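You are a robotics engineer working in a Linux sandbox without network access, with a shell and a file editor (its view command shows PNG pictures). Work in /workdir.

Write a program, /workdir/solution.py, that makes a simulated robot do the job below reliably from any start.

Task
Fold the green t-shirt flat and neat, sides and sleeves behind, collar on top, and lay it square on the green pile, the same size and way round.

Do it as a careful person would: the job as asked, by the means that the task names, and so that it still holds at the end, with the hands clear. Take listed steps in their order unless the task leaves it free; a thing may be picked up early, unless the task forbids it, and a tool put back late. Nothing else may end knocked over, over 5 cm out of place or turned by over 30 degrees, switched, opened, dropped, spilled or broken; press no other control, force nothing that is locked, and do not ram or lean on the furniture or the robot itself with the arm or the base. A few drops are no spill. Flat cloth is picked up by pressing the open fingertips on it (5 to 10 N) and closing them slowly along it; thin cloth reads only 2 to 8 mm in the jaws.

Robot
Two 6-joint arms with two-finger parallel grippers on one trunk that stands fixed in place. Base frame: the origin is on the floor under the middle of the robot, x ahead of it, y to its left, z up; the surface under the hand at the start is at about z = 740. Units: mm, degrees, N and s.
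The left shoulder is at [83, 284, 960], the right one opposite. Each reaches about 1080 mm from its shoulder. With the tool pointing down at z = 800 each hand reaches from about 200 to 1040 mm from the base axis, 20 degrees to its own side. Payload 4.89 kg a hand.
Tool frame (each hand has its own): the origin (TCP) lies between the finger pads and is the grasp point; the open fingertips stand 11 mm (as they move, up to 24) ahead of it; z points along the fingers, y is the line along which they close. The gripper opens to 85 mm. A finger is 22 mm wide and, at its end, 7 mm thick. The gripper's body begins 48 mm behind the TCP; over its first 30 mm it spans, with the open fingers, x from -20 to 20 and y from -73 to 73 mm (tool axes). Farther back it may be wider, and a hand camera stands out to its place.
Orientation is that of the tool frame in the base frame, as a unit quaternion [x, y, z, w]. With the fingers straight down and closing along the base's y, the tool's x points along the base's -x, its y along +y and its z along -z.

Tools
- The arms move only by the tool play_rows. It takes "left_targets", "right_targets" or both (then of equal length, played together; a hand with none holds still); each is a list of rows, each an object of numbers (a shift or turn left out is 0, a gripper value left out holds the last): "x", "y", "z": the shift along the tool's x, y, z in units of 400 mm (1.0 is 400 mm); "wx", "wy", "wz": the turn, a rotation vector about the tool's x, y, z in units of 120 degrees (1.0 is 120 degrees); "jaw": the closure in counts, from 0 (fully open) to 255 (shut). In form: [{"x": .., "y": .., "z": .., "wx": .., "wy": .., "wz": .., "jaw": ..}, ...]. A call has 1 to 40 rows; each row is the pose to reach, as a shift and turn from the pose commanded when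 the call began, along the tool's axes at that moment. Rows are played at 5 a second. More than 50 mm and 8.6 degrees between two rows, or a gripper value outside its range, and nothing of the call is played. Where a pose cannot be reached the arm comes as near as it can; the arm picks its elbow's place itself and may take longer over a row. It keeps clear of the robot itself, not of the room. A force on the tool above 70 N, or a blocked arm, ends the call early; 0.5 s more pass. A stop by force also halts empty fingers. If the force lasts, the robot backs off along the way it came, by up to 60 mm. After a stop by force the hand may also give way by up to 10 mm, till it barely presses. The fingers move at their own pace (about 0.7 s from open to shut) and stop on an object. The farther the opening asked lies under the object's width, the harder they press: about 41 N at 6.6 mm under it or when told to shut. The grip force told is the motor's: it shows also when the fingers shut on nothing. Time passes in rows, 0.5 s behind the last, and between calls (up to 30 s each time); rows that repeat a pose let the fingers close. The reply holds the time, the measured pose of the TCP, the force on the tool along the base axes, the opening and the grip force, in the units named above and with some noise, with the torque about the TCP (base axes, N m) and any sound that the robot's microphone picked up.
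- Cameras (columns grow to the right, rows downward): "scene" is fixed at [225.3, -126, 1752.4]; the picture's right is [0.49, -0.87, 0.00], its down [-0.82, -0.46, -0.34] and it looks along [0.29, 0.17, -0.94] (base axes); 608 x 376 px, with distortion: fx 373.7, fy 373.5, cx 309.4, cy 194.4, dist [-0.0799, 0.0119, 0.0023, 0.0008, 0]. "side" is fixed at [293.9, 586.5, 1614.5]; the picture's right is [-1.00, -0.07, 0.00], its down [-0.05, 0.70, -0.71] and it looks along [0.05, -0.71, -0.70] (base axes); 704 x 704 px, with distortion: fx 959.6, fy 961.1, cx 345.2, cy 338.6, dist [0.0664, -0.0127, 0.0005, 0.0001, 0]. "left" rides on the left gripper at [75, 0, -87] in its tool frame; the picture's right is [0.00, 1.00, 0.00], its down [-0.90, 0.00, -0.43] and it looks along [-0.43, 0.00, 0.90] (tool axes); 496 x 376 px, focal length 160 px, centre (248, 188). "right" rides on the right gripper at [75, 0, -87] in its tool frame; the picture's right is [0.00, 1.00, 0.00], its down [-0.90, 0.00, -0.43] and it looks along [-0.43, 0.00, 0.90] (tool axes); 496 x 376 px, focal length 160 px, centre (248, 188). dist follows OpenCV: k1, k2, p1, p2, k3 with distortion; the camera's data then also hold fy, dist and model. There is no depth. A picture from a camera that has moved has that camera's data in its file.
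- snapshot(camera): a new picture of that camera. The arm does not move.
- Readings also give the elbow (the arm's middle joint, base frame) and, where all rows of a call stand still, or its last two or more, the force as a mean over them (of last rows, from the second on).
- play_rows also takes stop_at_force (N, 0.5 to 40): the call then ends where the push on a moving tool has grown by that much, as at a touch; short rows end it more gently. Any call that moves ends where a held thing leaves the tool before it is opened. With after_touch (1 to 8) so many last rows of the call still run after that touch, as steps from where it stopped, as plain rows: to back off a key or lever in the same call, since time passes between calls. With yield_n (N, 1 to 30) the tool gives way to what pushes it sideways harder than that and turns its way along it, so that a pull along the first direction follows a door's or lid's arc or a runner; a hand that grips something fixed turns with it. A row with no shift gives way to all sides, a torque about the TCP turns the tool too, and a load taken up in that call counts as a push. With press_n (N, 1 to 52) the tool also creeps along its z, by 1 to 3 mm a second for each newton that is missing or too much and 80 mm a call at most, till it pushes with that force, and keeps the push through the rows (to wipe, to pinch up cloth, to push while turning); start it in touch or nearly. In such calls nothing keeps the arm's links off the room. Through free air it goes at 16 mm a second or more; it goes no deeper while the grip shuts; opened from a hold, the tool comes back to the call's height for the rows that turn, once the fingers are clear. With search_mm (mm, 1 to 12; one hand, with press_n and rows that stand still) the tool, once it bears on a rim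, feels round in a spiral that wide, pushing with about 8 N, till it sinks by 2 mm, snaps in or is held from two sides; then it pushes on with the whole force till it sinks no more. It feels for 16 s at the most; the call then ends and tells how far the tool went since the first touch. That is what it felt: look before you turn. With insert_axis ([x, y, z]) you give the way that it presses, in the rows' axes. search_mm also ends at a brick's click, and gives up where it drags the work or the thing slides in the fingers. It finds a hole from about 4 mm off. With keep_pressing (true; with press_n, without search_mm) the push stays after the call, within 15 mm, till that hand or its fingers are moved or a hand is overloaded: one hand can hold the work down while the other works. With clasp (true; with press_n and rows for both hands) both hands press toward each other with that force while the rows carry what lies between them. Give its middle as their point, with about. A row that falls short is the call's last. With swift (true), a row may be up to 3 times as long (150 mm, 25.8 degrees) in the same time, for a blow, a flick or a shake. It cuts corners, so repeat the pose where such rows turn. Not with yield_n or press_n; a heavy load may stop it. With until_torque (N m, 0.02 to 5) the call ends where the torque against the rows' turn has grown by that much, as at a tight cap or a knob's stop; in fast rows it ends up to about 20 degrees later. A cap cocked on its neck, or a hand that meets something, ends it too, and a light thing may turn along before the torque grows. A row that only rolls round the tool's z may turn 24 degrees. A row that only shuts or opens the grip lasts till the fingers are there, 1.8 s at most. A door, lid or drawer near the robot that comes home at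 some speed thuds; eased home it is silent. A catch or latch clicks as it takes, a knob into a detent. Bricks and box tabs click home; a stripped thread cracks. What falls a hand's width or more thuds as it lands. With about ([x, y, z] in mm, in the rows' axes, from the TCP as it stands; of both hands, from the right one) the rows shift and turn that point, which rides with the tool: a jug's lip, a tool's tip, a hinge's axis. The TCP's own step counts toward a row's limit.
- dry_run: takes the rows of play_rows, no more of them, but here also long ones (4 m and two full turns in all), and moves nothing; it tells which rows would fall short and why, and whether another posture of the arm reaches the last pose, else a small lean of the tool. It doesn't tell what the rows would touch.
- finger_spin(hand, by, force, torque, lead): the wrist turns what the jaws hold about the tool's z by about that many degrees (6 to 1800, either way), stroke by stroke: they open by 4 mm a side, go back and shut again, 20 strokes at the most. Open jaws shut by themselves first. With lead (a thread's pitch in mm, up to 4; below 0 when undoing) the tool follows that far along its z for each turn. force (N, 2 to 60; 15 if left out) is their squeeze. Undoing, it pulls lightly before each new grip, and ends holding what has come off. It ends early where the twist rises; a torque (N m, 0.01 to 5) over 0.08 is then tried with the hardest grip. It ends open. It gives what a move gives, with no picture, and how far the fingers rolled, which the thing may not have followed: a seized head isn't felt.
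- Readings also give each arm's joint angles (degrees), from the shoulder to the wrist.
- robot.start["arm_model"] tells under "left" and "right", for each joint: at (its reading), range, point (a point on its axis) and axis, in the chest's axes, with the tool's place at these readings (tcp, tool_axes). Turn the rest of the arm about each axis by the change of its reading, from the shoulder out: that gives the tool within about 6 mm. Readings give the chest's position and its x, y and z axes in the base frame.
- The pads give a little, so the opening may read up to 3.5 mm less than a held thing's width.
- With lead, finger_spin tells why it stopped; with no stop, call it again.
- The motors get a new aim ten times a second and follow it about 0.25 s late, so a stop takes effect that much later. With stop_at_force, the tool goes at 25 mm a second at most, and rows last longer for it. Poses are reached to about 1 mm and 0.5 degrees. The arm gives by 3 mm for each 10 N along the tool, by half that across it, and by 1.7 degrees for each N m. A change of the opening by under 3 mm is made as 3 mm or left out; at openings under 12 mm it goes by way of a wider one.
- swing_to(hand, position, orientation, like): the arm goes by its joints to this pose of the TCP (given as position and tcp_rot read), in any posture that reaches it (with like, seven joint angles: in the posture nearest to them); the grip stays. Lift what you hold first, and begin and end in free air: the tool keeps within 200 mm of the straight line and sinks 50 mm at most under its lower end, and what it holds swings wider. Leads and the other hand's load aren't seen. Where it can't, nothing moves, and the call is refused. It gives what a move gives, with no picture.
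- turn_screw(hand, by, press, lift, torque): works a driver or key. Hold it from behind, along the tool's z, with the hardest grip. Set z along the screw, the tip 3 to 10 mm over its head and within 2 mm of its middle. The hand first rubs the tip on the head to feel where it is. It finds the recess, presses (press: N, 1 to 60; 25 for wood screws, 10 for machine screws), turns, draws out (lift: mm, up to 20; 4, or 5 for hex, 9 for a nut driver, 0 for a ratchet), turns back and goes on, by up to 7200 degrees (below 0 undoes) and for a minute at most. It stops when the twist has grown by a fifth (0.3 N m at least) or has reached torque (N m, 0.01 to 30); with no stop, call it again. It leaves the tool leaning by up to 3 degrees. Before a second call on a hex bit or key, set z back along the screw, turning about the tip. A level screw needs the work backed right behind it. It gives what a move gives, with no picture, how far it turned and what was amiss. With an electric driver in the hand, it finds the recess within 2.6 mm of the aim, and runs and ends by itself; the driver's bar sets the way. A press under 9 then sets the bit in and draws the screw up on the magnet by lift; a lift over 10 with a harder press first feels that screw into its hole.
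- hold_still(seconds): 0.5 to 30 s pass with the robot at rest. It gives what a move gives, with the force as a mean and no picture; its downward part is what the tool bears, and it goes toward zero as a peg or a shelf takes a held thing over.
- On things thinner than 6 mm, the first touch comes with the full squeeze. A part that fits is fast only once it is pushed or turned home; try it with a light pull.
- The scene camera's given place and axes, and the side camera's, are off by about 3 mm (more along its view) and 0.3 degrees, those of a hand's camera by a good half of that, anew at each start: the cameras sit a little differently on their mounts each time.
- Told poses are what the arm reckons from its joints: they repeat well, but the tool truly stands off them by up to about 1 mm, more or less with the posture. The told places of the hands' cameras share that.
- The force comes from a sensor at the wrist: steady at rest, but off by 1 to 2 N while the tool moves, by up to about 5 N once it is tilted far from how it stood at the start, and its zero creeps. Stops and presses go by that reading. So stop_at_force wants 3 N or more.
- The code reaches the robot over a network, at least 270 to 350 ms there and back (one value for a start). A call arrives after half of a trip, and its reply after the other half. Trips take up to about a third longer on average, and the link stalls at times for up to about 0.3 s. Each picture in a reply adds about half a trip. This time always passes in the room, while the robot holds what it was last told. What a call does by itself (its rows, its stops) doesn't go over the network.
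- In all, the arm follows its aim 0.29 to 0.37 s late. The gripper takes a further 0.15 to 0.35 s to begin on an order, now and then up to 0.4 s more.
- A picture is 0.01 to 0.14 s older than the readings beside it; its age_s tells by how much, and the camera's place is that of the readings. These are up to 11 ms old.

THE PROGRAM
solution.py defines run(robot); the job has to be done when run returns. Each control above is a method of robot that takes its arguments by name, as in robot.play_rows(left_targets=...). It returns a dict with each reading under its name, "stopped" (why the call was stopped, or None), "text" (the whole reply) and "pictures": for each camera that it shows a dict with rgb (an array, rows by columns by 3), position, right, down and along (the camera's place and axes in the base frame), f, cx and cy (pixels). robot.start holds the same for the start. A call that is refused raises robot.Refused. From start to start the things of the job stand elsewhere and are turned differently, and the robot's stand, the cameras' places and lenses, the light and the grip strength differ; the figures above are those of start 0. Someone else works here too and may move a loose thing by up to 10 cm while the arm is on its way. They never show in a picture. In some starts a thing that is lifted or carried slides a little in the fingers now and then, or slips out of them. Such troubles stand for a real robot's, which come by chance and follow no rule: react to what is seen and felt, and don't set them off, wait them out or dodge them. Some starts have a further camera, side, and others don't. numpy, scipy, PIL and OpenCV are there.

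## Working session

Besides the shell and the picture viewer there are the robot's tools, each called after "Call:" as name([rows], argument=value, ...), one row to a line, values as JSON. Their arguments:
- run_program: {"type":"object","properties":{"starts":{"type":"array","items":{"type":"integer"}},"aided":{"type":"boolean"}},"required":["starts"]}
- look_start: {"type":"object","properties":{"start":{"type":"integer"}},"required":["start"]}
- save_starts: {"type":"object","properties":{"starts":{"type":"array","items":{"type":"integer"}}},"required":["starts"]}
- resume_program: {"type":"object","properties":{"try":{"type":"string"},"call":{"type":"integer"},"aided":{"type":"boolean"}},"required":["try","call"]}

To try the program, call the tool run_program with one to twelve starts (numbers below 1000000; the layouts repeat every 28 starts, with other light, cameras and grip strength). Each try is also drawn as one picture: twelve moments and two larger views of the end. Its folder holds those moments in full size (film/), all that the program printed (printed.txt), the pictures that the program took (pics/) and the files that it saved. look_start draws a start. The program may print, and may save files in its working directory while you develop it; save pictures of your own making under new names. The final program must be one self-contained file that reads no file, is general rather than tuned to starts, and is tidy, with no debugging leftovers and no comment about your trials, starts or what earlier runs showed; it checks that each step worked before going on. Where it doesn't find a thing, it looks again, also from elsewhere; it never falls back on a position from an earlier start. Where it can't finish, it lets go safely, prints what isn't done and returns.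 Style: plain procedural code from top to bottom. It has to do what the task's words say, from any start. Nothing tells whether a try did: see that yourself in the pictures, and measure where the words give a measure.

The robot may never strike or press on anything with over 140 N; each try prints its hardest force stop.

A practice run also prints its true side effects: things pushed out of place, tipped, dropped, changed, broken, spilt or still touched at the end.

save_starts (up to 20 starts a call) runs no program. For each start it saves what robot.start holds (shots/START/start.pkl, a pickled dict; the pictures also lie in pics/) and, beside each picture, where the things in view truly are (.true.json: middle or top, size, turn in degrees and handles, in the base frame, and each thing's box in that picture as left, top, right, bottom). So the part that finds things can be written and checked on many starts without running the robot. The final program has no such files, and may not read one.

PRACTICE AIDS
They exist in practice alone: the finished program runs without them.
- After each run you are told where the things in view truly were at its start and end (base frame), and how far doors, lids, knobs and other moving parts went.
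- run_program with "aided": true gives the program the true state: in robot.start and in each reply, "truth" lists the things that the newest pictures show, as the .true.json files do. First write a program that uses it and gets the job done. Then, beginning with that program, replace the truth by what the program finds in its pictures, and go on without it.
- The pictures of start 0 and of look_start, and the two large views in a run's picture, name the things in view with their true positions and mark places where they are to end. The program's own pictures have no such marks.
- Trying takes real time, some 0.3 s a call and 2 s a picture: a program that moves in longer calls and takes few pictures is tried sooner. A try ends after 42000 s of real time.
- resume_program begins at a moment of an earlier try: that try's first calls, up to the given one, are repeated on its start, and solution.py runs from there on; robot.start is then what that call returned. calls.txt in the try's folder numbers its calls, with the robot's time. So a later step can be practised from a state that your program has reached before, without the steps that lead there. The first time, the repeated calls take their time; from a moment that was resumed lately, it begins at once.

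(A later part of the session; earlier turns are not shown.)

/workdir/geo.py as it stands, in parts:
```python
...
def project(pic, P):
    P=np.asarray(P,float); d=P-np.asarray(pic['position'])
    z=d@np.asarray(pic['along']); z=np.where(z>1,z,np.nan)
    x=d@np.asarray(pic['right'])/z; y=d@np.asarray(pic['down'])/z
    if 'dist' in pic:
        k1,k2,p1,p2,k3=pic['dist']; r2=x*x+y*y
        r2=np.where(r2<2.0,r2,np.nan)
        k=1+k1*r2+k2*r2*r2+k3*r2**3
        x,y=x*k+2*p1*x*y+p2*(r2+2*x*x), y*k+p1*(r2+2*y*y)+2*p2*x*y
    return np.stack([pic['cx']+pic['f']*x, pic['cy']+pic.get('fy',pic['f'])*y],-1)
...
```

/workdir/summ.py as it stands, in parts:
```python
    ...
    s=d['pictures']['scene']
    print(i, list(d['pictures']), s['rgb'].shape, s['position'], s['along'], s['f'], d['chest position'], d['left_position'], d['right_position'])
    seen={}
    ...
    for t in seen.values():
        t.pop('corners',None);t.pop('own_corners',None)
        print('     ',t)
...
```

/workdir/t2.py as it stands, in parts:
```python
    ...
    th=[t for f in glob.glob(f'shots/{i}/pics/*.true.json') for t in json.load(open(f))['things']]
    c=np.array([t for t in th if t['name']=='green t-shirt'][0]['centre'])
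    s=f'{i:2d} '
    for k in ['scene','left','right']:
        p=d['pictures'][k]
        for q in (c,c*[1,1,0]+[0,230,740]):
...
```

View /workdir/pics/b.png

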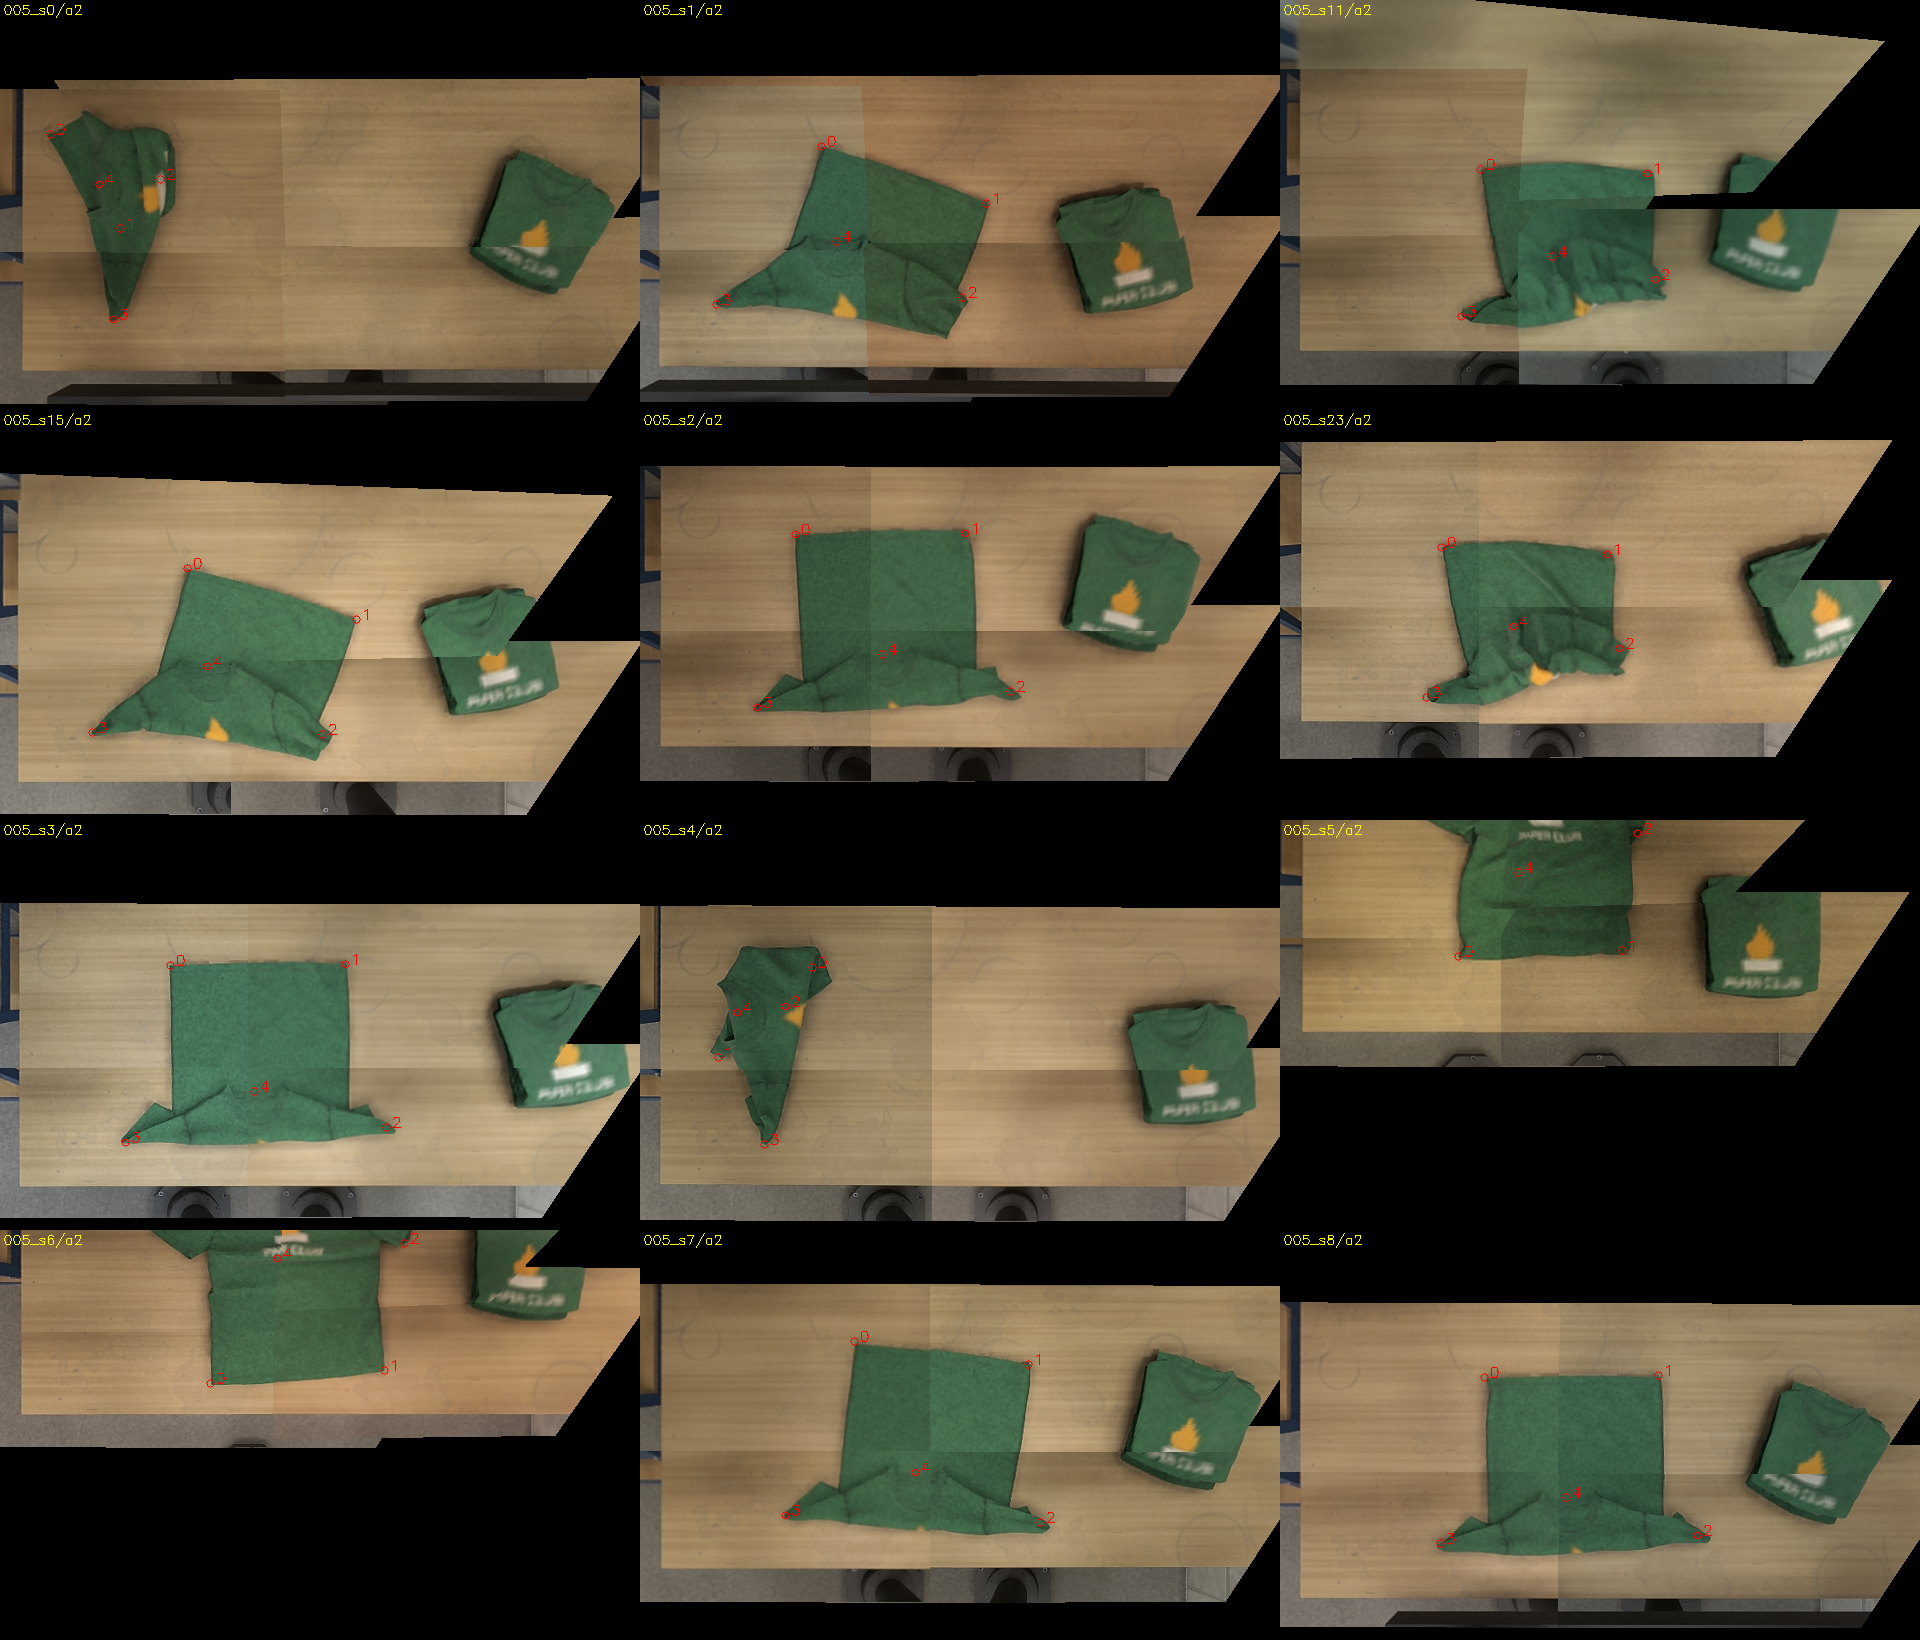

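View /workdir/pics/a.png

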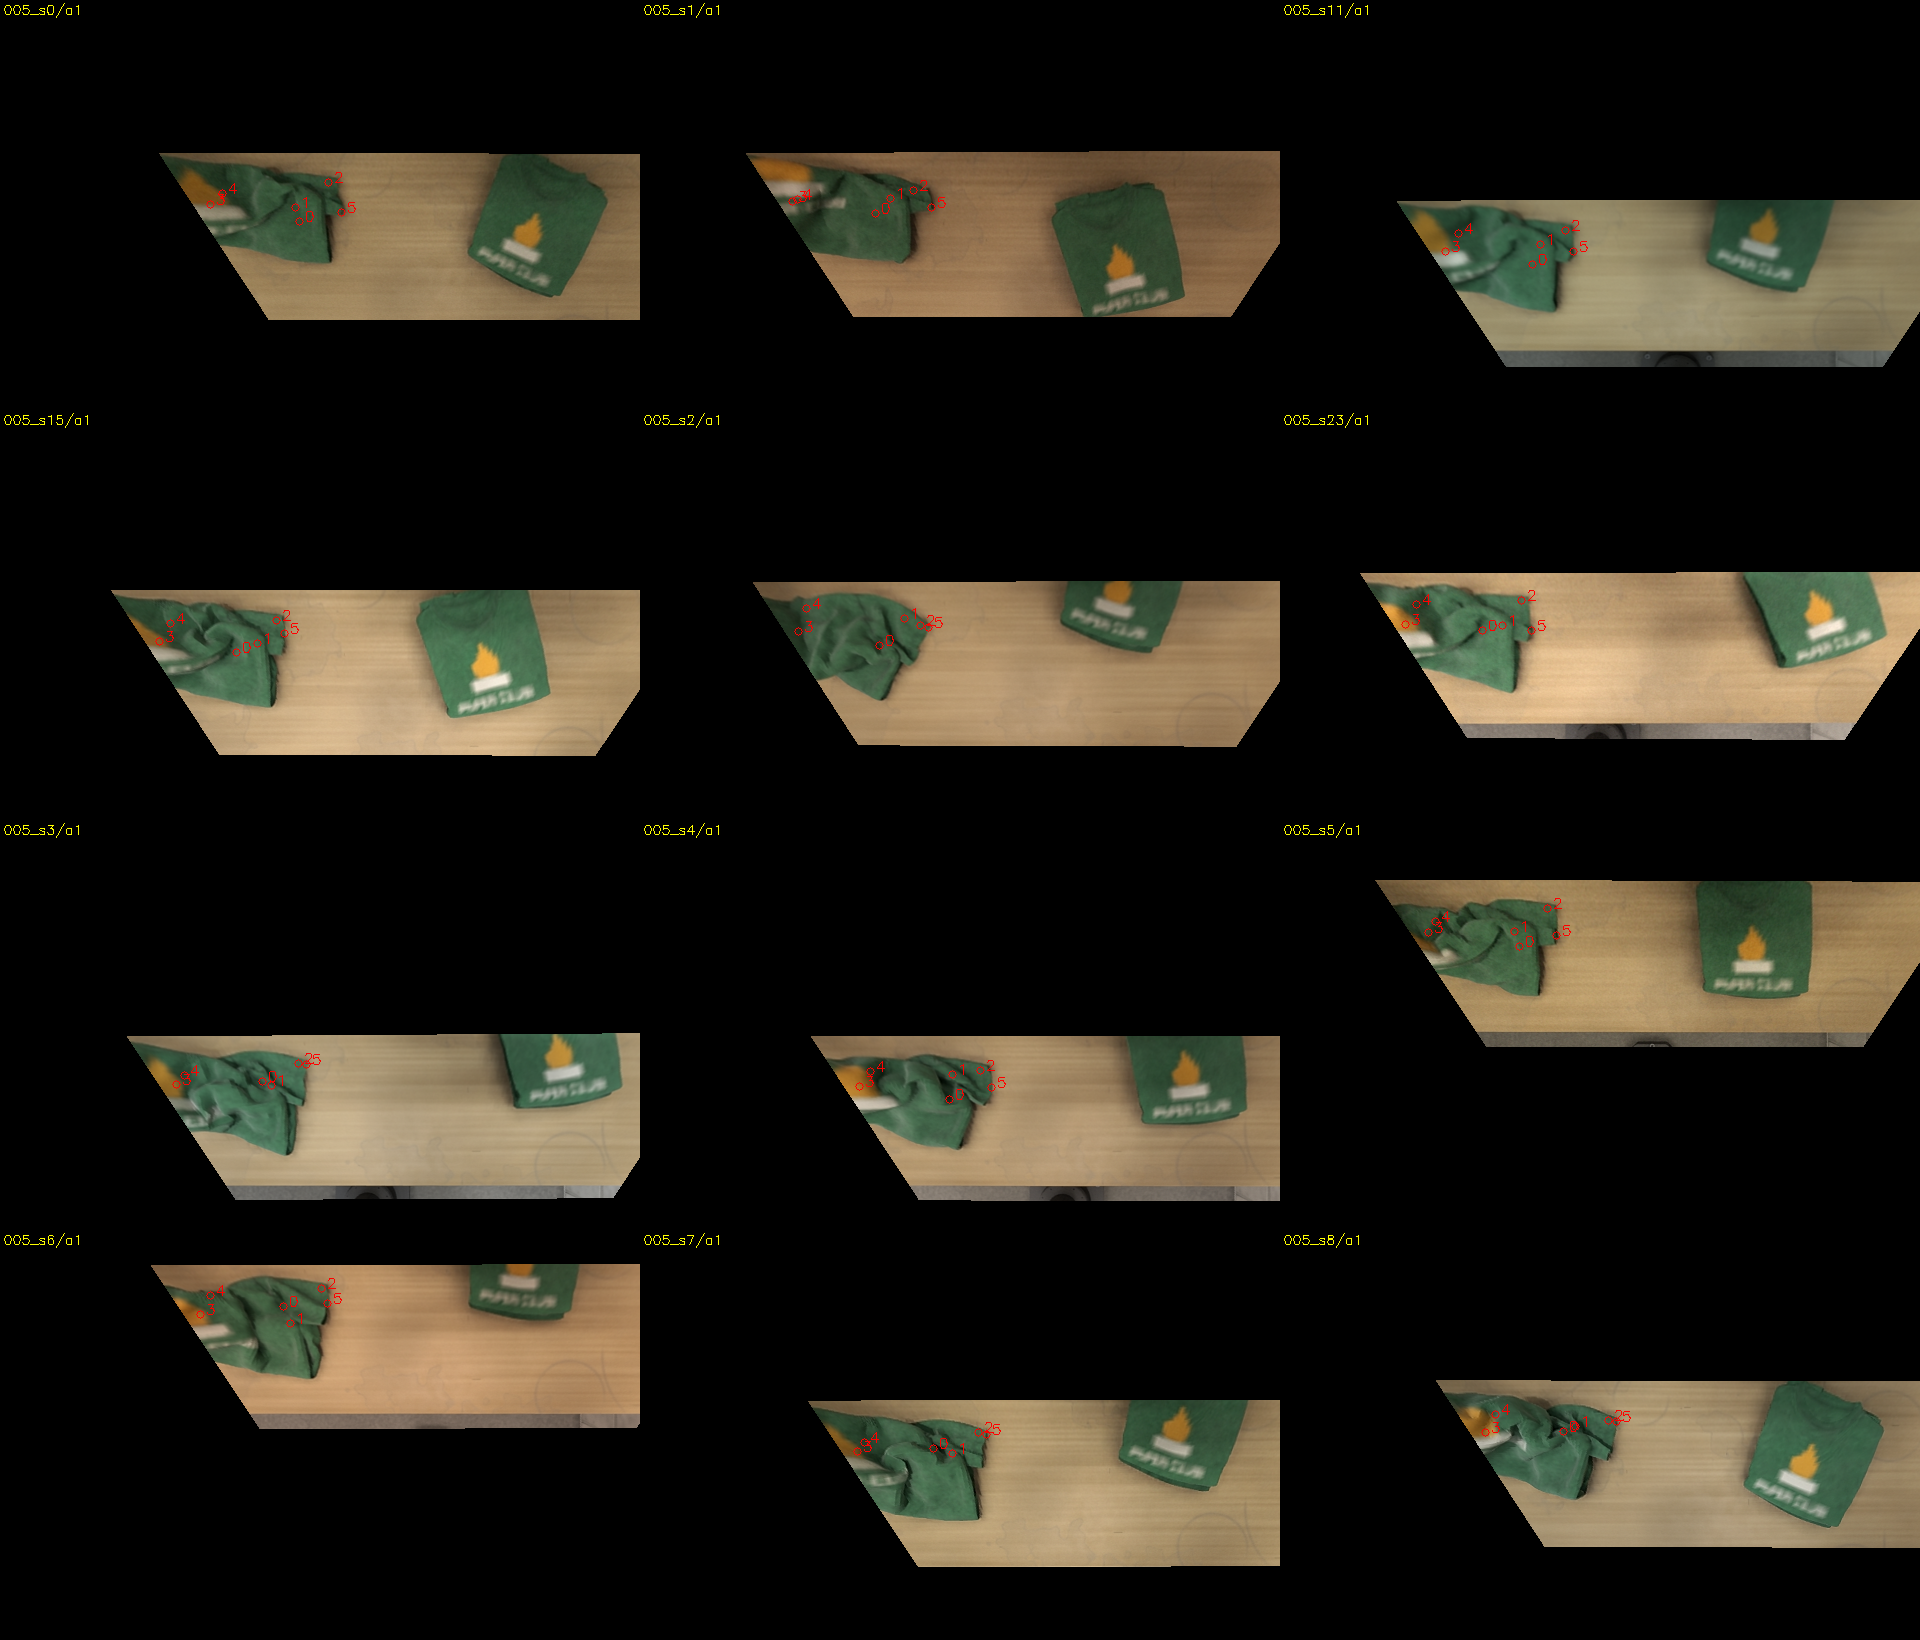

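```bash
cd /workdir; for k in 3 7 8 2 ; do grep -E "down|close|stretch|open t" runs/005_start$k/log.txt | cut -c1-40,42-42 ; grep -A1 -E "^#(9|11) " runs/005_start$k/log.txt | grep truth; done; grep -h "near" runs/005_*/log.txt | grep far | sed 's/np.float64//g'
```

```text
#7 [29s] down t=11.2 stop=None l [589.6,4
#8 [87s] close t=13.4 stop=None l [589.6 
#14 [408s] down t=26.7 stop=None l [543.,
#15 [605s] close t=32.8 stop=None l [5437
#17 [762s] stretch t=38.3 stop=stopped i 
#20 [934s] open t=46.9 stop=None l [454.,
    truth [[589.0, -223.0, 1083.0], [549.0, -147.0, 927.0], [620.0, -215.0, 981.0], [552.0, -183.0, 1455.0]] neck [598.0, -137.0, 1245.0] open 0.12 top 1473.0
    truth [[573.0, -268.0, 1084.0], [526.0, -224.0, 922.0], [597.0, -269.0, 980.0], [552.0, -183.0, 1455.0]] neck [588.0, -161.0, 1234.0] open 0.12 top 1472.0
#7 [30s] down t=11.2 stop=None l [543.4,1
#8 [100s] close t=14.2 stop=None l [543.,
#14 [415s] down t=28.4 stop=None l [520.,
#15 [489s] close t=31.2 stop=None l [5201
#17 [654s] stretch t=36.5 stop=stopped i 
#20 [851s] open t=44.2 stop=None l [398.,
    truth [[562.0, -153.0, 1079.0], [522.0, -76.0, 925.0], [590.0, -142.0, 978.0], [526.0, -112.0, 1457.0]] neck [568.0, -67.0, 1242.0] open 0.12 top 1470.0
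    truth [[548.0, -197.0, 1080.0], [504.0, -154.0, 919.0], [572.0, -198.0, 977.0], [526.0, -112.0, 1457.0]] neck [567.0, -92.0, 1232.0] open 0.11 top 1470.0
#7 [27s] down t=11.5 stop=None l [463.9,2
#8 [201s] close t=18.9 stop=None l [464.,
#14 [501s] down t=33.2 stop=None l [519.,
#15 [587s] close t=36.6 stop=None l [5197
#17 [726s] stretch t=41.9 stop=stopped i 
#20 [892s] open t=49.6 stop=None l [316.,
    truth [[539.0, -28.0, 1071.0], [534.0, 37.0, 912.0], [561.0, -28.0, 962.0], [526.0, 10.0, 1458.0]] neck [596.0, 37.0, 1224.0] open 0.12 top 1467.0
    truth [[538.0, -73.0, 1074.0], [514.0, -14.0, 909.0], [564.0, -81.0, 964.0], [526.0, 10.0, 1457.0]] neck [580.0, 26.0, 1218.0] open 0.12 top 1467.0
#7 [23s] down t=10.7 stop=None l [527.9,1
#8 [200s] close t=18.6 stop=None l [527.,
#14 [497s] down t=32.1 stop=None l [519.,
#15 [592s] close t=35.8 stop=None l [5192
#17 [718s] stretch t=41.1 stop=stopped i 
#20 [887s] open t=49.3 stop=None l [396.,
    truth [[518.0, -35.0, 1073.0], [546.0, 26.0, 914.0], [550.0, -50.0, 964.0], [524.0, 7.0, 1458.0]] neck [604.0, 13.0, 1226.0] open 0.12 top 1468.0
    truth [[509.0, -79.0, 1076.0], [517.0, -25.0, 911.0], [548.0, -103.0, 968.0], [524.0, 7.0, 1458.0]] neck [585.0, 8.0, 1220.0] open 0.13 top 1468.0
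{'near': (190.0), 'far': (910.0), 'left': (650.0), 'right': (-752.0)}
{'near': (190.0), 'far': (904.0), 'left': (542.0), 'right': (-856.0)}
{'near': (388.0), 'far': (1072.0), 'left': (694.0), 'right': (-694.0)}
{'near': (238.0), 'far': (962.0), 'left': (792.0), 'right': (-600.0)}
{'near': (286.0), 'far': (942.0), 'left': (646.0), 'right': (-752.0)}
{'near': (336.0), 'far': (944.0), 'left': (396.0), 'right': (-996.0)}
{'near': (344.0), 'far': (1054.0), 'left': (496.0), 'right': (-892.0)}
{'near': (338.0), 'far': (1052.0), 'left': (644.0), 'right': (-752.0)}
{'near': (536.0), 'far': (942.0), 'left': (600.0), 'right': (-804.0)}
{'near': (588.0), 'far': (938.0), 'left': (748.0), 'right': (-650.0)}
{'near': (288.0), 'far': (944.0), 'left': (646.0), 'right': (-752.0)}
{'near': (188.0), 'far': (904.0), 'left': (744.0), 'right': (-650.0)}
```

```bash
cd /workdir; cat > lib.py <<'E'
import time, os, json, pickle, sys, itertools
import numpy as np, cv2
from scipy.ndimage import binary_fill_holes
from scipy.spatial.transform import Rotation as Rot, Slerp
HANDS=('left','right'); SIDE={'left':1,'right':-1}
DOWN=Rot.from_quat([0,1,0,0]); TABLE=740.; TIP=24.
S={}
def A(*a): return np.array(a,float)
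def norm(v): return np.linalg.norm(v,axis=-1)
def unit(v): v=np.asarray(v,float); return v/max(norm(v),1e-9)
def wrap(a,m=360): return (a+m/2)%m-m/2
def ang(v): return np.degrees(np.arctan2(v[1],v[0]))
def vec(a): return A(np.cos(np.radians(a)),np.sin(np.radians(a)))
def perp(v): return A(-v[1],v[0])
def tool(heading,lean=0.,roll=0.): return Rot.from_euler('ZYZ',[heading,-lean,roll],degrees=True)*DOWN
def down(yaw=0.): return tool(yaw)
# ---------------- kinematics
def heading(h,p):
    d=A(p[0]-60,p[1]-420*SIDE[h])
    return ang(d)+SIDE[h]*np.degrees(np.arcsin(134/max(norm(d),140)))
def arm(h,p,R):
    """links as (start,end,radius), the wrist's distance from the shoulder, and the last joint's angle"""
    x,y,z=R.as_matrix().T; w2=p-242*z; out=A(*vec(heading(h,w2)),0); n=A(-out[1],out[0],0); up=A(0,0,1)
    e=unit(np.cross(z,n)); base=A(60,420*SIDE[h],960); inward=-SIDE[h]*n
    w1=w2-100*e; q=w1-base; r,dz=q@out,q[2]; d=np.hypot(r,dz); c=np.clip(d,60,816)
    a=np.arctan2(dz,r)+np.arccos(np.clip((425**2+c*c-392**2)/(2*425*c),-1,1))
    elbow=base+425*(np.cos(a)*out+np.sin(a)*up); fore=base+r*out+dz*up
    links=[(base-[0,0,170],base+[0,0,20],68),(base+138*inward,elbow+138*inward,58),(elbow+150*inward,elbow,58),(elbow,fore,42),
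           (fore-15*inward,w1,46),(w1-20*e,w2,46),(w2-20*z,p-75*z,46),(p-55*z-45*y,p-55*z+45*y,22),(p-55*z,p+15*z,18),
           (p-100*z,p-90*z+78*x,24)]
    roll=np.degrees(np.arctan2(-x@np.cross(-z,e),-x@e))
    return links,d,roll,r
def beads(links):
    t=np.linspace(0,1,8)[:,None]
    return np.concatenate([a+(b-a)*t for a,b,r in links]),np.repeat([r for a,b,r in links],8)
def room(h,p,R):
    links,d,roll,r=arm(h,p,R); P,rad=beads(links); T=S.get('table',{})
    own=(norm(P[32:,None]-P[None,:16])-rad[32:,None]-rad[None,:16]).min()
    plate=np.maximum(P[32:,0]-175,P[32:,2]-805)-rad[32:]
    return min(798-d,r-170,(168-abs(roll))*3,own-25,plate.min()-15,(T.get('far',2000)-P[:,0]-rad).min()-20,(P[16:56,2]-rad[16:56]).min()-TABLE-15,P[79,2]-rad[79]-TABLE-8)
def apart(left,right):
    (P,a),(Q,b)=beads(arm('left',*left)[0]),beads(arm('right',*right)[0])
    return (norm(P[:,None]-Q[None])-a[:,None]-b[None]).min()
LEANS=sorted(range(-48,105,4),key=abs)
LEVEL=sorted(itertools.product(range(-75,76,15),range(-52,53,4)),key=lambda c:abs(c[0])/15+abs(c[1])/8)
def place(h,f,yaw,level=False):
    """tool pose that has the shut fingertips at f"""
    f=np.asarray(f,float); hd=heading(h,f); best=None
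    for c in (LEVEL if level else LEANS):
        if level and abs(yaw+c[0]-hd)>165: continue
        R=tool(yaw+c[0],c[1]) if level else tool(hd,c,yaw-hd); z=R.apply([0,0,1])
        p=f-TIP*z+[0,0,11*np.hypot(z[0],z[1])]; m=room(h,p,R)
        if m>=0: return p,R,m
        if best is None or m>best[2]: best=(p,R,m)
    return best
def plan(ways):
    """ways: hand -> [(fingertip point, inward direction, level)]; picks which way round each tool stands"""
    opts={}
    for h,w in ways.items():
        opts[h]=[]
        for k in range(-3,4):
            rel=[a+180*k-heading(h,f) for f,a,l in w]
            if max(np.abs(rel))<160 or (max(np.abs(rel))<200 and k and False):
                P=[place(h,f,a+180*k,l) for f,a,l in w]
                opts[h].append((P,min(0,min(q[2] for q in P))*5-0.1*np.mean(np.abs(rel))))
        if not opts[h]:
            k=-np.round(np.mean([a-heading(h,f) for f,a,l in w])/180)
            P=[place(h,f,heading(h,f)+np.clip(a+180*k-heading(h,f),-155,155),l) for f,a,l in w]; opts[h].append((P,min(0,min(q[2] for q in P))*5))
    best=None
    for combo in itertools.product(*opts.values()):
        sc=sum(c[1] for c in combo); gap=999
        if len(combo)==2:
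            d=dict(zip(opts,combo)); gap=min(apart(a[:2],b[:2]) for a,b in zip(d['left'][0],d['right'][0])); sc+=3*min(0,gap-40)
        if best is None or sc>best[0]: best=(sc,combo,gap)
    out={h:[q[:2] for q in c[0]] for h,c in zip(opts,best[1])}
    print('    plan gap %.0f'%best[2],{h:[(int(q[2]),int(np.degrees(np.arccos(-q[1].apply([0,0,1])[2]))),int(arm(h,*q[:2])[2])) for q in c[0]] for h,c in zip(opts,best[1])})
    return out
# ---------------- robot
def measured(h):
    r=S['last']; return np.array(r[h+'_position'],float),Rot.from_quat(r[h+'_tcp_rot'])
def tips(h): p,R=S['cmd'][h]; return p+R.apply([0,0,TIP])
def begin(robot):
    sys.stdout=open('log.txt','w',buffering=1)
    S['t0']=time.time(); S['last']=robot.start; S['robot']=robot; S['truth']=robot.start.get('truth')
    S['cmd']={h:measured(h) for h in HANDS}; S['n']=0; S['cam']={}
    for h in HANDS:
        if h in robot.start.get('pictures',{}): mount(h,robot.start['pictures'][h])
def mount(h,pic):
    p,R=measured(h); rows=float(project(pic,p+R.apply([14,0,27]))[1]); pic['rows']=rows
    mid=np.tan(np.mean(np.arctan((A(0,rows)-pic['cy'])/pic['f'])))
    S['cam'][h]=(R.inv().apply(pic['position']-p),R.inv().apply(unit(pic['along']+mid*np.asarray(pic['down']))))
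def shirt():
    for t in S['truth'] or []:
        if t['name']=='green t-shirt': S['shirt']=t
    return S.get('shirt')
def note(tag,r):
    S['n']+=1
    if r.get('truth'): S['truth']=r['truth']
    if 'time' in r:
        S['last']=r
        print(f"#{S['n']} [{time.time()-S['t0']:.0f}s] {tag} t={r['time']}",*[f"{h[0]} {r[h+'_position']} F{r[h+'_ft_force']} o{r[h+'_opening']}" for h in HANDS],flush=True)
        extra=[l for l in r['text'].split('\n') if not l.startswith(('left_','right_','time','chest','left joints','right joints'))]
        if extra: print('    !',tag,extra)
    return r
def pt():
    t=shirt()
    if t: print('    truth',t['own_corners'],'neck',t['neck'],'open',t['lies_open'],'top',t['top_z'])
def snap(cam): return note('snap '+cam,S['robot'].snapshot(camera=cam))['pictures'][cam]
def hold(s): return note('hold',S['robot'].hold_still(seconds=s))
def jaw_for(w): return float(np.interp(w,[0,14,29.5,49.2,72.4,85],[235,200,160,107,40,0])) if w>0 else 255.
def row(p0,R0,p,R,jaw=None):
    d=R0.inv().apply(p-p0)/400; w=np.degrees((R0.inv()*R).as_rotvec())/120
    o=dict(zip(('x','y','z','wx','wy','wz'),map(float,[*d,*w])))
    if jaw is not None: o['jaw']=float(jaw)
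    return o
def play(tag,tracks,**kw):
    n=max(len(t) for t in tracks.values())
    for i in range(0,n,40):
        r=note(tag,S['robot'].play_rows(**{h+'_targets':[row(*S['cmd'][h],*q) for q in t[i:i+40]] for h,t in tracks.items()},**kw))
        for h,t in tracks.items():
            p,R=t[i:i+40][-1][:2]; pm,Rm=measured(h); f=np.array(r[h+'_ft_force'])
            if i+40>=n or r['stopped'] or norm(pm-p)>25:
                p=pm-(0.3*f if norm(f)>4 else 0)
                if np.degrees((Rm.inv()*R).magnitude())>(3 if norm(f)>4 else 0.7): R=Rm
            S['cmd'][h]=(np.array(p,float),R)
        if r['stopped'] or any(norm(S['cmd'][h][0]-t[i:i+40][-1][0])>25 for h,t in tracks.items()): break
    return r
def between(h,a,b):
    """poses from a to b, such that the last joint does not pass its stop"""
    ra,rb=arm(h,*a)[2],arm(h,*b)[2]; n=int(abs(rb-ra)//50)+1
    if n==1: return [b]
    spin=lambda d:Rot.from_euler('z',d,degrees=True)
    sl=Slerp([0,1],Rot.concatenate([a[1]*spin(ra),b[1]*spin(rb)]))
    return [(a[0]+(b[0]-a[0])*t,sl(t)*spin(-ra-(rb-ra)*t)) for t in np.arange(1,n+1)/n]
def move(tag,ways,step=48,jaw=None,tail=0,**opts):
    keys={}
    for h,w in ways.items():
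        w=[S['cmd'][h]]+[(np.array(q[0],float),q[1]) for q in w]; u=[0.]; poses=[w[0]]
        for i in range(len(w)-1):
            b=between(h,w[i],w[i+1]); poses+=b; u+=list(i+np.arange(1,len(b)+1)/len(b))
        keys[h]=(np.array(u),np.array([q[0] for q in poses]),Slerp(u,Rot.concatenate([q[1] for q in poses])))
    at=lambda h,u:(np.stack([np.interp(u,keys[h][0],keys[h][1][:,k]) for k in range(3)],-1),keys[h][2](u))
    U=np.unique(np.round(np.concatenate([k[0] for k in keys.values()]),9)); turn=8.2*max(step,48)/48; seg=np.full(len(U)-1,1e-3)
    for h in ways:
        P,R=at(h,U); seg=np.maximum(seg,np.maximum(norm(np.diff(P,axis=0))/step,np.degrees((R[:-1].inv()*R[1:]).magnitude())/turn))
    cum=np.r_[0,np.cumsum(seg)]; n=1
    while (v:=np.minimum(1,np.minimum(np.arange(1,n+1),np.arange(n,0,-1))/2.5)).sum()<cum[-1]: n+=1
    u=np.interp(np.r_[np.cumsum(v)/v.sum(),[1]*tail]*cum[-1],cum,U); tracks={}
    for h in ways:
        P,R=at(h,u); tracks[h]=[(P[i],R[i],None if jaw is None else jaw_for(jaw)) for i in range(len(u))]
    if step>50: opts['swift']=True
    return play(tag,tracks,**opts)
def raised(q,dz): return (q[0]+[0,0,dz],q[1])
def travel(goals,jaw=None,z=900):
    ways={}
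    for h,g in goals.items():
        c=S['cmd'][h]; ways[h]=[raised(c,max(0,z-c[0][2])),raised(g,max(0,z-g[0][2])),g]
    return move('travel',ways,step=80,jaw=jaw,tail=1)
def pinch(poses,w=45,rows=(0,),force=7):
    travel({h:raised(q,50) for h,q in poses.items()},jaw=w)
    move('down',{h:[raised(q,0)] for h,q in poses.items()},step=25)
    play('close',{h:[(*S['cmd'][h],jaw_for(u)) for u in rows] for h in poses},press_n=force)
def release(hs,w=40):
    play('open',{h:[(*S['cmd'][h],jaw_for(w))] for h in hs})
# ---------------- vision
X0,Y0,PX,NR,NC=1400,950,2.,660,1000
def to_mm(c,r): return np.stack([X0-np.asarray(r)*PX,Y0-np.asarray(c)*PX],-1)
def to_px(p): p=np.asarray(p,float); return np.stack([(Y0-p[...,1])/PX,(X0-p[...,0])/PX],-1)
_r,_c=np.mgrid[0:NR,0:NC]; GRID=to_mm(_c,_r).astype(np.float32)
def project(pic,P):
    d=P-np.asarray(pic['position'],np.float32)
    z=d@np.asarray(pic['along'],np.float32); z=np.where(z>1,z,np.nan)
    x=d@np.asarray(pic['right'],np.float32)/z; y=d@np.asarray(pic['down'],np.float32)/z
    if 'dist' in pic:
        k1,k2,p1,p2,k3=[float(k) for k in pic['dist']]; r2=x*x+y*y; r2=np.where(r2<2.0,r2,np.nan)
        k=1+k1*r2+k2*r2*r2+k3*r2**3
        x,y=x*k+2*p1*x*y+p2*(r2+2*x*x), y*k+p1*(r2+2*y*y)+2*p2*x*y
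    return pic['cx']+pic['f']*x, pic['cy']+pic.get('fy',pic['f'])*y
def colours(rgb):
    f=cv2.GaussianBlur(rgb,(0,0),0.8).astype(np.float32); r,g,b=f[...,0],f[...,1],f[...,2]
    green=(g>1.12*r+1)&(g>1.08*b+1)
    wood=(r>0.97*g)&(r>1.3*b)&(g>1.1*b)&(r>45)
    return green,wood
def look(h):
    pic=snap(h); mount(h,pic); return pic
def viewpoint(h,xy,height,yaw,z=TABLE):
    c,ray=S['cam'][h]; hd=heading(h,xy); best=None
    for lean in LEANS:
        R=tool(hd,lean,yaw-hd)*Rot.align_vectors([[0,0,1]],[ray])[0]
        p=A(*xy,z)-R.apply(c+height*ray); m=room(h,p,R)
        if m>=0: return p,R
        if best is None or m>best[0]: best=(m,p,R)
    return best[1:]
def overhead(pics,z=TABLE+3):
    out=np.zeros((NR,NC,3),np.uint8); best=np.full((NR,NC),np.inf,np.float32)
    P=np.dstack([GRID,np.full((NR,NC),z,np.float32)])
    for pic in pics:
        u,v=[np.nan_to_num(a,nan=-9).astype(np.float32) for a in project(pic,P)]
        H,W=pic['rgb'].shape[:2]; ok=(u>1)&(u<W-2)&(v>1)&(v<pic.get('rows',H)-2)
        d=P-np.asarray(pic['position'],np.float32)
        cost=np.linalg.norm(d,axis=-1)/pic['f']+3*np.hypot(d[...,0],d[...,1])/np.abs(d[...,2])
        im=cv2.remap(pic['rgb'],u,v,cv2.INTER_CUBIC)
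        if 'rows' not in pic:
            g,w=colours(im); cost=cost+10+100*~(g|w)
        take=ok&(cost<best); out[take]=im[take]; best[take]=cost[take]
    return out
def blobs(mask,least=3000):
    n,lab,st,cen=cv2.connectedComponentsWithStats(mask.astype(np.uint8),connectivity=4)
    return [lab==i for i in np.argsort(-st[:,4]) if i and st[i,4]*PX*PX>least]
def outline(m):
    c=max(cv2.findContours(m.astype(np.uint8),cv2.RETR_EXTERNAL,cv2.CHAIN_APPROX_NONE)[0],key=len)[:,0]
    return to_mm(c[:,0],c[:,1])
def find_table(im):
    g,w=colours(im); m=blobs(cv2.morphologyEx((g|w).astype(np.uint8),cv2.MORPH_OPEN,np.ones((9,9))))[0]
    cols=m.sum(0); rows=m.sum(1)
    c=np.flatnonzero(cols>0.75*np.percentile(cols[cols>0],60)); r=np.flatnonzero(rows>0.6*rows.max())
    return dict(near=float(X0-r[-1]*PX),far=float(X0-r[0]*PX),left=float(Y0-c[0]*PX),right=float(Y0-c[-1]*PX))
def survey(name,centre,height=420,z=TABLE+3):
    travel({h:viewpoint(h,A(*centre)+[0,SIDE[h]*0.45*height],height,90*SIDE[h],z) for h in HANDS})
    pics=[look(h) for h in HANDS]; im=overhead(pics,z); t=shirt(); pickle.dump((pics,t,S.get('table')),open(name+'.pkl','wb'))
    save(name,im,t['own_corners']+[t['neck']] if t else []); pt(); return im
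def save(name,im,pts=()):
    im=im[...,::-1].copy()
    for i,p in enumerate(pts):
        q=tuple(int(a) for a in to_px(np.asarray(p)[:2])); cv2.circle(im,q,3,(0,0,255),1); cv2.putText(im,str(i),(q[0]+5,q[1]),0,.4,(0,0,255),1)
    T=S.get('table')
    if T:
        c0,r0=to_px([T['near']+720,T['left']+20]).astype(int); im=im[max(r0,0):r0+390,max(c0,0):c0+640]
    cv2.imwrite(name+'.png',im)
E
cat > solution.py <<'E'
import sys; sys.path.insert(0,'/workdir')
from lib import *
Z=TABLE
def P(xy,z): return A(xy[0],xy[1],z)
def tail(pl,a=1,b=None): return {h:w[a:b] for h,w in pl.items()}
def first(pl): return {h:w[0] for h,w in pl.items()}
def corners():
    t=shirt(); return [A(*c[:2]) for c in t['own_corners']]+[A(*t['neck'][:2])]
def hem_ways(g,inw,H,m):
    span=norm(g['left']-g['right']); line=ang(g['left']-g['right']); hang=465; mid=(g['left']+g['right'])/2
    keys=[(mid,Z+200,line,None),((mid+H+[0,hang+m])/2,Z+hang+50,(line+35)/2,0),(H+[0,hang+m],Z+hang+15,35,0),
          (H+[0,hang*.7+m*.8],Z+hang*.68,12,.4),(H+[0,hang*.35+m*.7],Z+hang*.35,0,.8),(H+[0,m*.5],Z+25,0,1),(H,Z+10,0,1)]
    ways={}
    for h in HANDS:
        s=SIDE[h]; to=line+(180 if s>0 else 0); d0=wrap(inw[h]-to)
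        ways[h]=[(P(g[h],Z+2),to+d0,True)]
        for c,z,a,k in keys:
            ways[h].append((P(c+s*vec(a)*span/2,z),a+(180 if s>0 else 0)+(d0/2 if k is None else -s*45*k),z<Z+30))
    return ways
def fold_ways(g,inw,o,u,zend=12):
    """mirror the grips about the line through o along u"""
    n=perp(u); ways={}
    for h in HANDS:
        other=[k for k in HANDS if k!=h][0]; d=(g[h]-o)@n; foot=g[h]-d*n; to=ang(u*np.sign((g[other]-g[h])@u)); d0=wrap(inw[h]-to)
        ways[h]=[(P(g[h],Z+2),to+d0,True)]
        for a in (30,60,90,120,150,180):
            c,s=np.cos(np.radians(a)),np.sin(np.radians(a))
            ways[h].append((P(foot+n*d*c,Z+max(abs(d)*s*0.8,zend)),to+d0*c,a==180))
    return ways
def run(robot):
    begin(robot); k=int(os.getcwd().split('start')[-1]); var=k%3
    rows=[(0,),(22,0),(0,)][var]
    pics=[robot.start['pictures']['scene']]
    travel({h:viewpoint(h,(600,SIDE[h]*330),620,60*SIDE[h]) for h in HANDS}); pics+=[look(h) for h in HANDS]
    im=overhead(pics); T=S['table']=find_table(im); print(T); T['far']=T['near']+705; save('a0',im)
    piles=[t for t in robot.start['truth'] if t['name'].startswith('folded')]; pile=piles[0]; y0=pile['centre'][1]+200
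    if k in (2,3):
        for w,lean in ((45,0),(0,0),(45,30)):
            R=tool(0,lean); q=(A(T['near']+300,T['left']-150,Z+45),R); travel({'left':q},jaw=w); move('touch',{'left':[raised(q,-30)]},step=3,stop_at_force=5); hold(.5)
    t=shirt(); c=A(*t['centre']); g=A(*t['own_corners'][3]); out=unit((g-c)[:2])
    xw=max(T['near']+200,520); y0=max(y0,-250); g=g[:2]-14*out; a=-90+wrap(ang(-out)+90)
    pl=plan({'left':[(P(g,Z+3),a,True),(P(g,Z+300),a,False),(A(xw,y0+60,1400),-90,False),(A(xw,y0+420,1055),-90,False)]})
    travel({'right':place('right',A(500,-450,1050),0)[:2]})
    pinch(first(pl),rows=rows)
    move('lift',tail(pl,1,3),step=70,tail=2); pt()
    move('lay',{'left':pl['left'][3:],'right':[viewpoint('right',(xw,y0+40),300,-60)]},step=48,tail=1)
    im=overhead([look('right')]); pt()
    green=colours(im)[0]&(GRID[...,1]>y0-60)&(GRID[...,0]<T['far'])
    o=outline(binary_fill_holes(blobs(green)[0])); e=o[np.argmin(o[:,1]-0.3*o[:,0])]
    near=o[norm(o-e)<45]; out=unit(e-near.mean(0)); t=shirt(); save('a1',im,t['own_corners']+[t['neck'],e])
    ym=y0+290; z=1190; g=e-14*out
    pr=plan({'right':[(P(g,Z+3),ang(-out),True),(A(xw,ym-235,z),90,False)]})
    move('down',{'right':[raised(pr['right'][0],60),pr['right'][0]]},jaw=45,step=60)
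    play('close',{'right':[(*S['cmd']['right'],jaw_for(u)) for u in rows]},press_n=7)
    yaws={h:heading(h,S['cmd'][h][0])+arm(h,*S['cmd'][h])[2] for h in HANDS}; yaws={h:90+180*np.round((yaws[h]-90)/180) for h in HANDS}
    move('lift2',{h:[place(h,A(xw,ym+SIDE[h]*235,z),yaws[h])] for h in HANDS},step=60); pt()
    move('stretch',{h:[(S['cmd'][h][0]+[0,SIDE[h]*70,0],S['cmd'][h][1])] for h in HANDS},step=10,stop_at_force=3); pt()
    span=norm(tips('left')-tips('right'))-12; print('span',span)
    if T['near']<420: xs=[T['near']+590,T['near']+570,max(T['near']+130,370)]
    else: xs=[T['near']+20,T['near']+40,min(T['near']+470,960)]
    move('lay2',{h:[place(h,A(x,ym+SIDE[h]*span/2,zz),yaws[h]) for x,zz in zip(xs,(1180,1130,765))] for h in HANDS},step=48)
    release(HANDS)
    survey('a2',(T['near']+330,ym))
    C=corners(); i=0 if C[0][1]>C[1][1] else 1; hem={'left':C[i],'right':C[1-i]}
    e=unit(hem['left']-hem['right']); n=perp(e)*np.sign(perp(e)@(A(*shirt()['centre'][:2])-hem['left']))
    inw={h:unit(n-SIDE[h]*e) for h in HANDS}; g={h:hem[h]+inw[h]*[20,20,26][var] for h in HANDS}
    xc=max(T['near']+240,min(T['near']+300,700),555); yh=max(pile['centre'][1]+200,-180,420-np.sqrt(1030**2-(xc+100)**2)); H=A(xc,yh)
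    pl=plan(hem_ways(g,{h:ang(inw[h]) for h in HANDS},H,min(100,T['left']-20-yh-465)))
    pinch(first(pl),rows=rows)
    move('hemlift',tail(pl,1,4),step=60,tail=1); pt()
    move('hemlay',tail(pl,4),step=40); release(HANDS)
    cen=(xc,yh+230); survey('a3',cen,350)
    if shirt()['lies_open']<0.8: return
    C=corners(); hm=(C[0]+C[1])/2; u=unit(C[4]-hm); n=perp(u); neck=C[4]; print('dims',[np.round([(c-hm)@n,(c-hm)@u]) for c in C])
    for j,s in enumerate((-1,1)):
        C=corners(); i=0 if (C[0]-C[1])@n*s>0 else 1
        ih=unit(u-s*n); isl=unit(-s*n-0.1*u); g={'right':C[i]+20*ih,'left':C[3-i]+20*isl}
        if g['left'][0]<T['near']+14: g['left']+=isl*(T['near']+14-g['left'][0])
        inw={'right':ang(ih),'left':ang(isl)}
        if var==2: inw={'right':ang(u),'left':ang(-u)}
        pl=plan(fold_ways(g,inw,hm+s*n*105,u)); pinch(first(pl),rows=rows)
        move('fold',tail(pl),step=35); release(HANDS); survey('a%d'%(4+j),cen,350)
    L=(neck-hm)@u; g={h:hm+u*(L-25)-SIDE[h]*n*88 for h in HANDS}; inw={h:ang(-u+SIDE[h]*n) for h in HANDS}
    if k%2: inw={h:ang(SIDE[h]*n) for h in HANDS}
    pl=plan(fold_ways(g,inw,hm+u*(L/2-8),n,25)); pinch(first(pl),rows=rows)
    move('fold3',tail(pl),step=35); release(HANDS); survey('a6',hm+u*120,280,Z+15)
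E
cat > t3.py <<'E'
import solution as s, lib, time
from lib import *
for near,py,left in ((190,-365,650),(240,-120,792),(340,-555,496),(588,-247,748),(536,-309,600)):
    T=S['table']=dict(near=near,far=near+705,left=left); print(T)
    ym=max(py+200,-250)+290
    far=near<420; x=near+500 if far else near+80
    g={'left':A(x,ym+160),'right':A(x,ym-160)}; inw={'left':-135 if far else -45,'right':135 if far else 45}
    xc=max(T['near']+240,min(T['near']+300,700),555); yh=max(py+200,-180,420-np.sqrt(1030**2-(xc+100)**2)); H=A(xc,yh); print(H)
    t=time.time(); plan(s.hem_ways(g,inw,H,min(100,T['left']-20-yh-465))); print(time.time()-t)
    u=A(0,1); n=perp(u); hm=H-14*u
    for sg in (-1,1):
        g={'right':H+sg*n*160,'left':hm+u*400+sg*n*(255 if sg<0 else min(255,xc-near-14))}
        plan(s.fold_ways(g,{'right':ang(u-sg*n),'left':ang(-sg*n)},hm+sg*n*105,u))
    g={h:hm+u*455-SIDE[h]*n*88 for h in HANDS}; inw={h:ang(-u+SIDE[h]*n) for h in HANDS}
    plan(s.fold_ways(g,inw,hm+u*232,n,25))
print(arm('left',A(608.7,376.8,1084.7),DOWN)[1:],arm('left',A(608.7,376.8,1084.7),DOWN)[0][3], arm('right',A(563.4,-228.8,1058.4),DOWN)[1:])
print(room('right',A(394,-376,1050),tool(22,50)), [room('left',A(x,440,775),down(90)) for x in (300,320,340,360)])
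E
python3 t3.py
```

```text
{'near': 190, 'far': 895, 'left': 650}
[ 555. -165.]/workdir/lib.py:76: RuntimeWarning: invalid value encountered in arccos
  print('    plan gap %.0f'%best[2],{h:[(int(q[2]),int(np.degrees(np.arccos(-q[1].apply([0,0,1])[2]))),int(arm(h,*q[:2])[2])) for q in c[0]] for h,c in zip(opts,best[1])})
Traceback (most recent call last):
  File "/workdir/t3.py", line 9, in <module>
    t=time.time(); plan(s.hem_ways(g,inw,H,min(100,T['left']-20-yh-465))); print(time.time()-t)
                   ~~~~^^^^^^^^^^^^^^^^^^^^^^^^^^^^^^^^^^^^^^^^^^^^^^^^^^
  File "/workdir/lib.py", line 76, in plan
    print('    plan gap %.0f'%best[2],{h:[(int(q[2]),int(np.degrees(np.arccos(-q[1].apply([0,0,1])[2]))),int(arm(h,*q[:2])[2])) for q in c[0]] for h,c in zip(opts,best[1])})
                                                     ~~~^^^^^^^^^^^^^^^^^^^^^^^^^^^^^^^^^^^^^^^^^^^^^^^^
ValueError: cannot convert float NaN to integer
```

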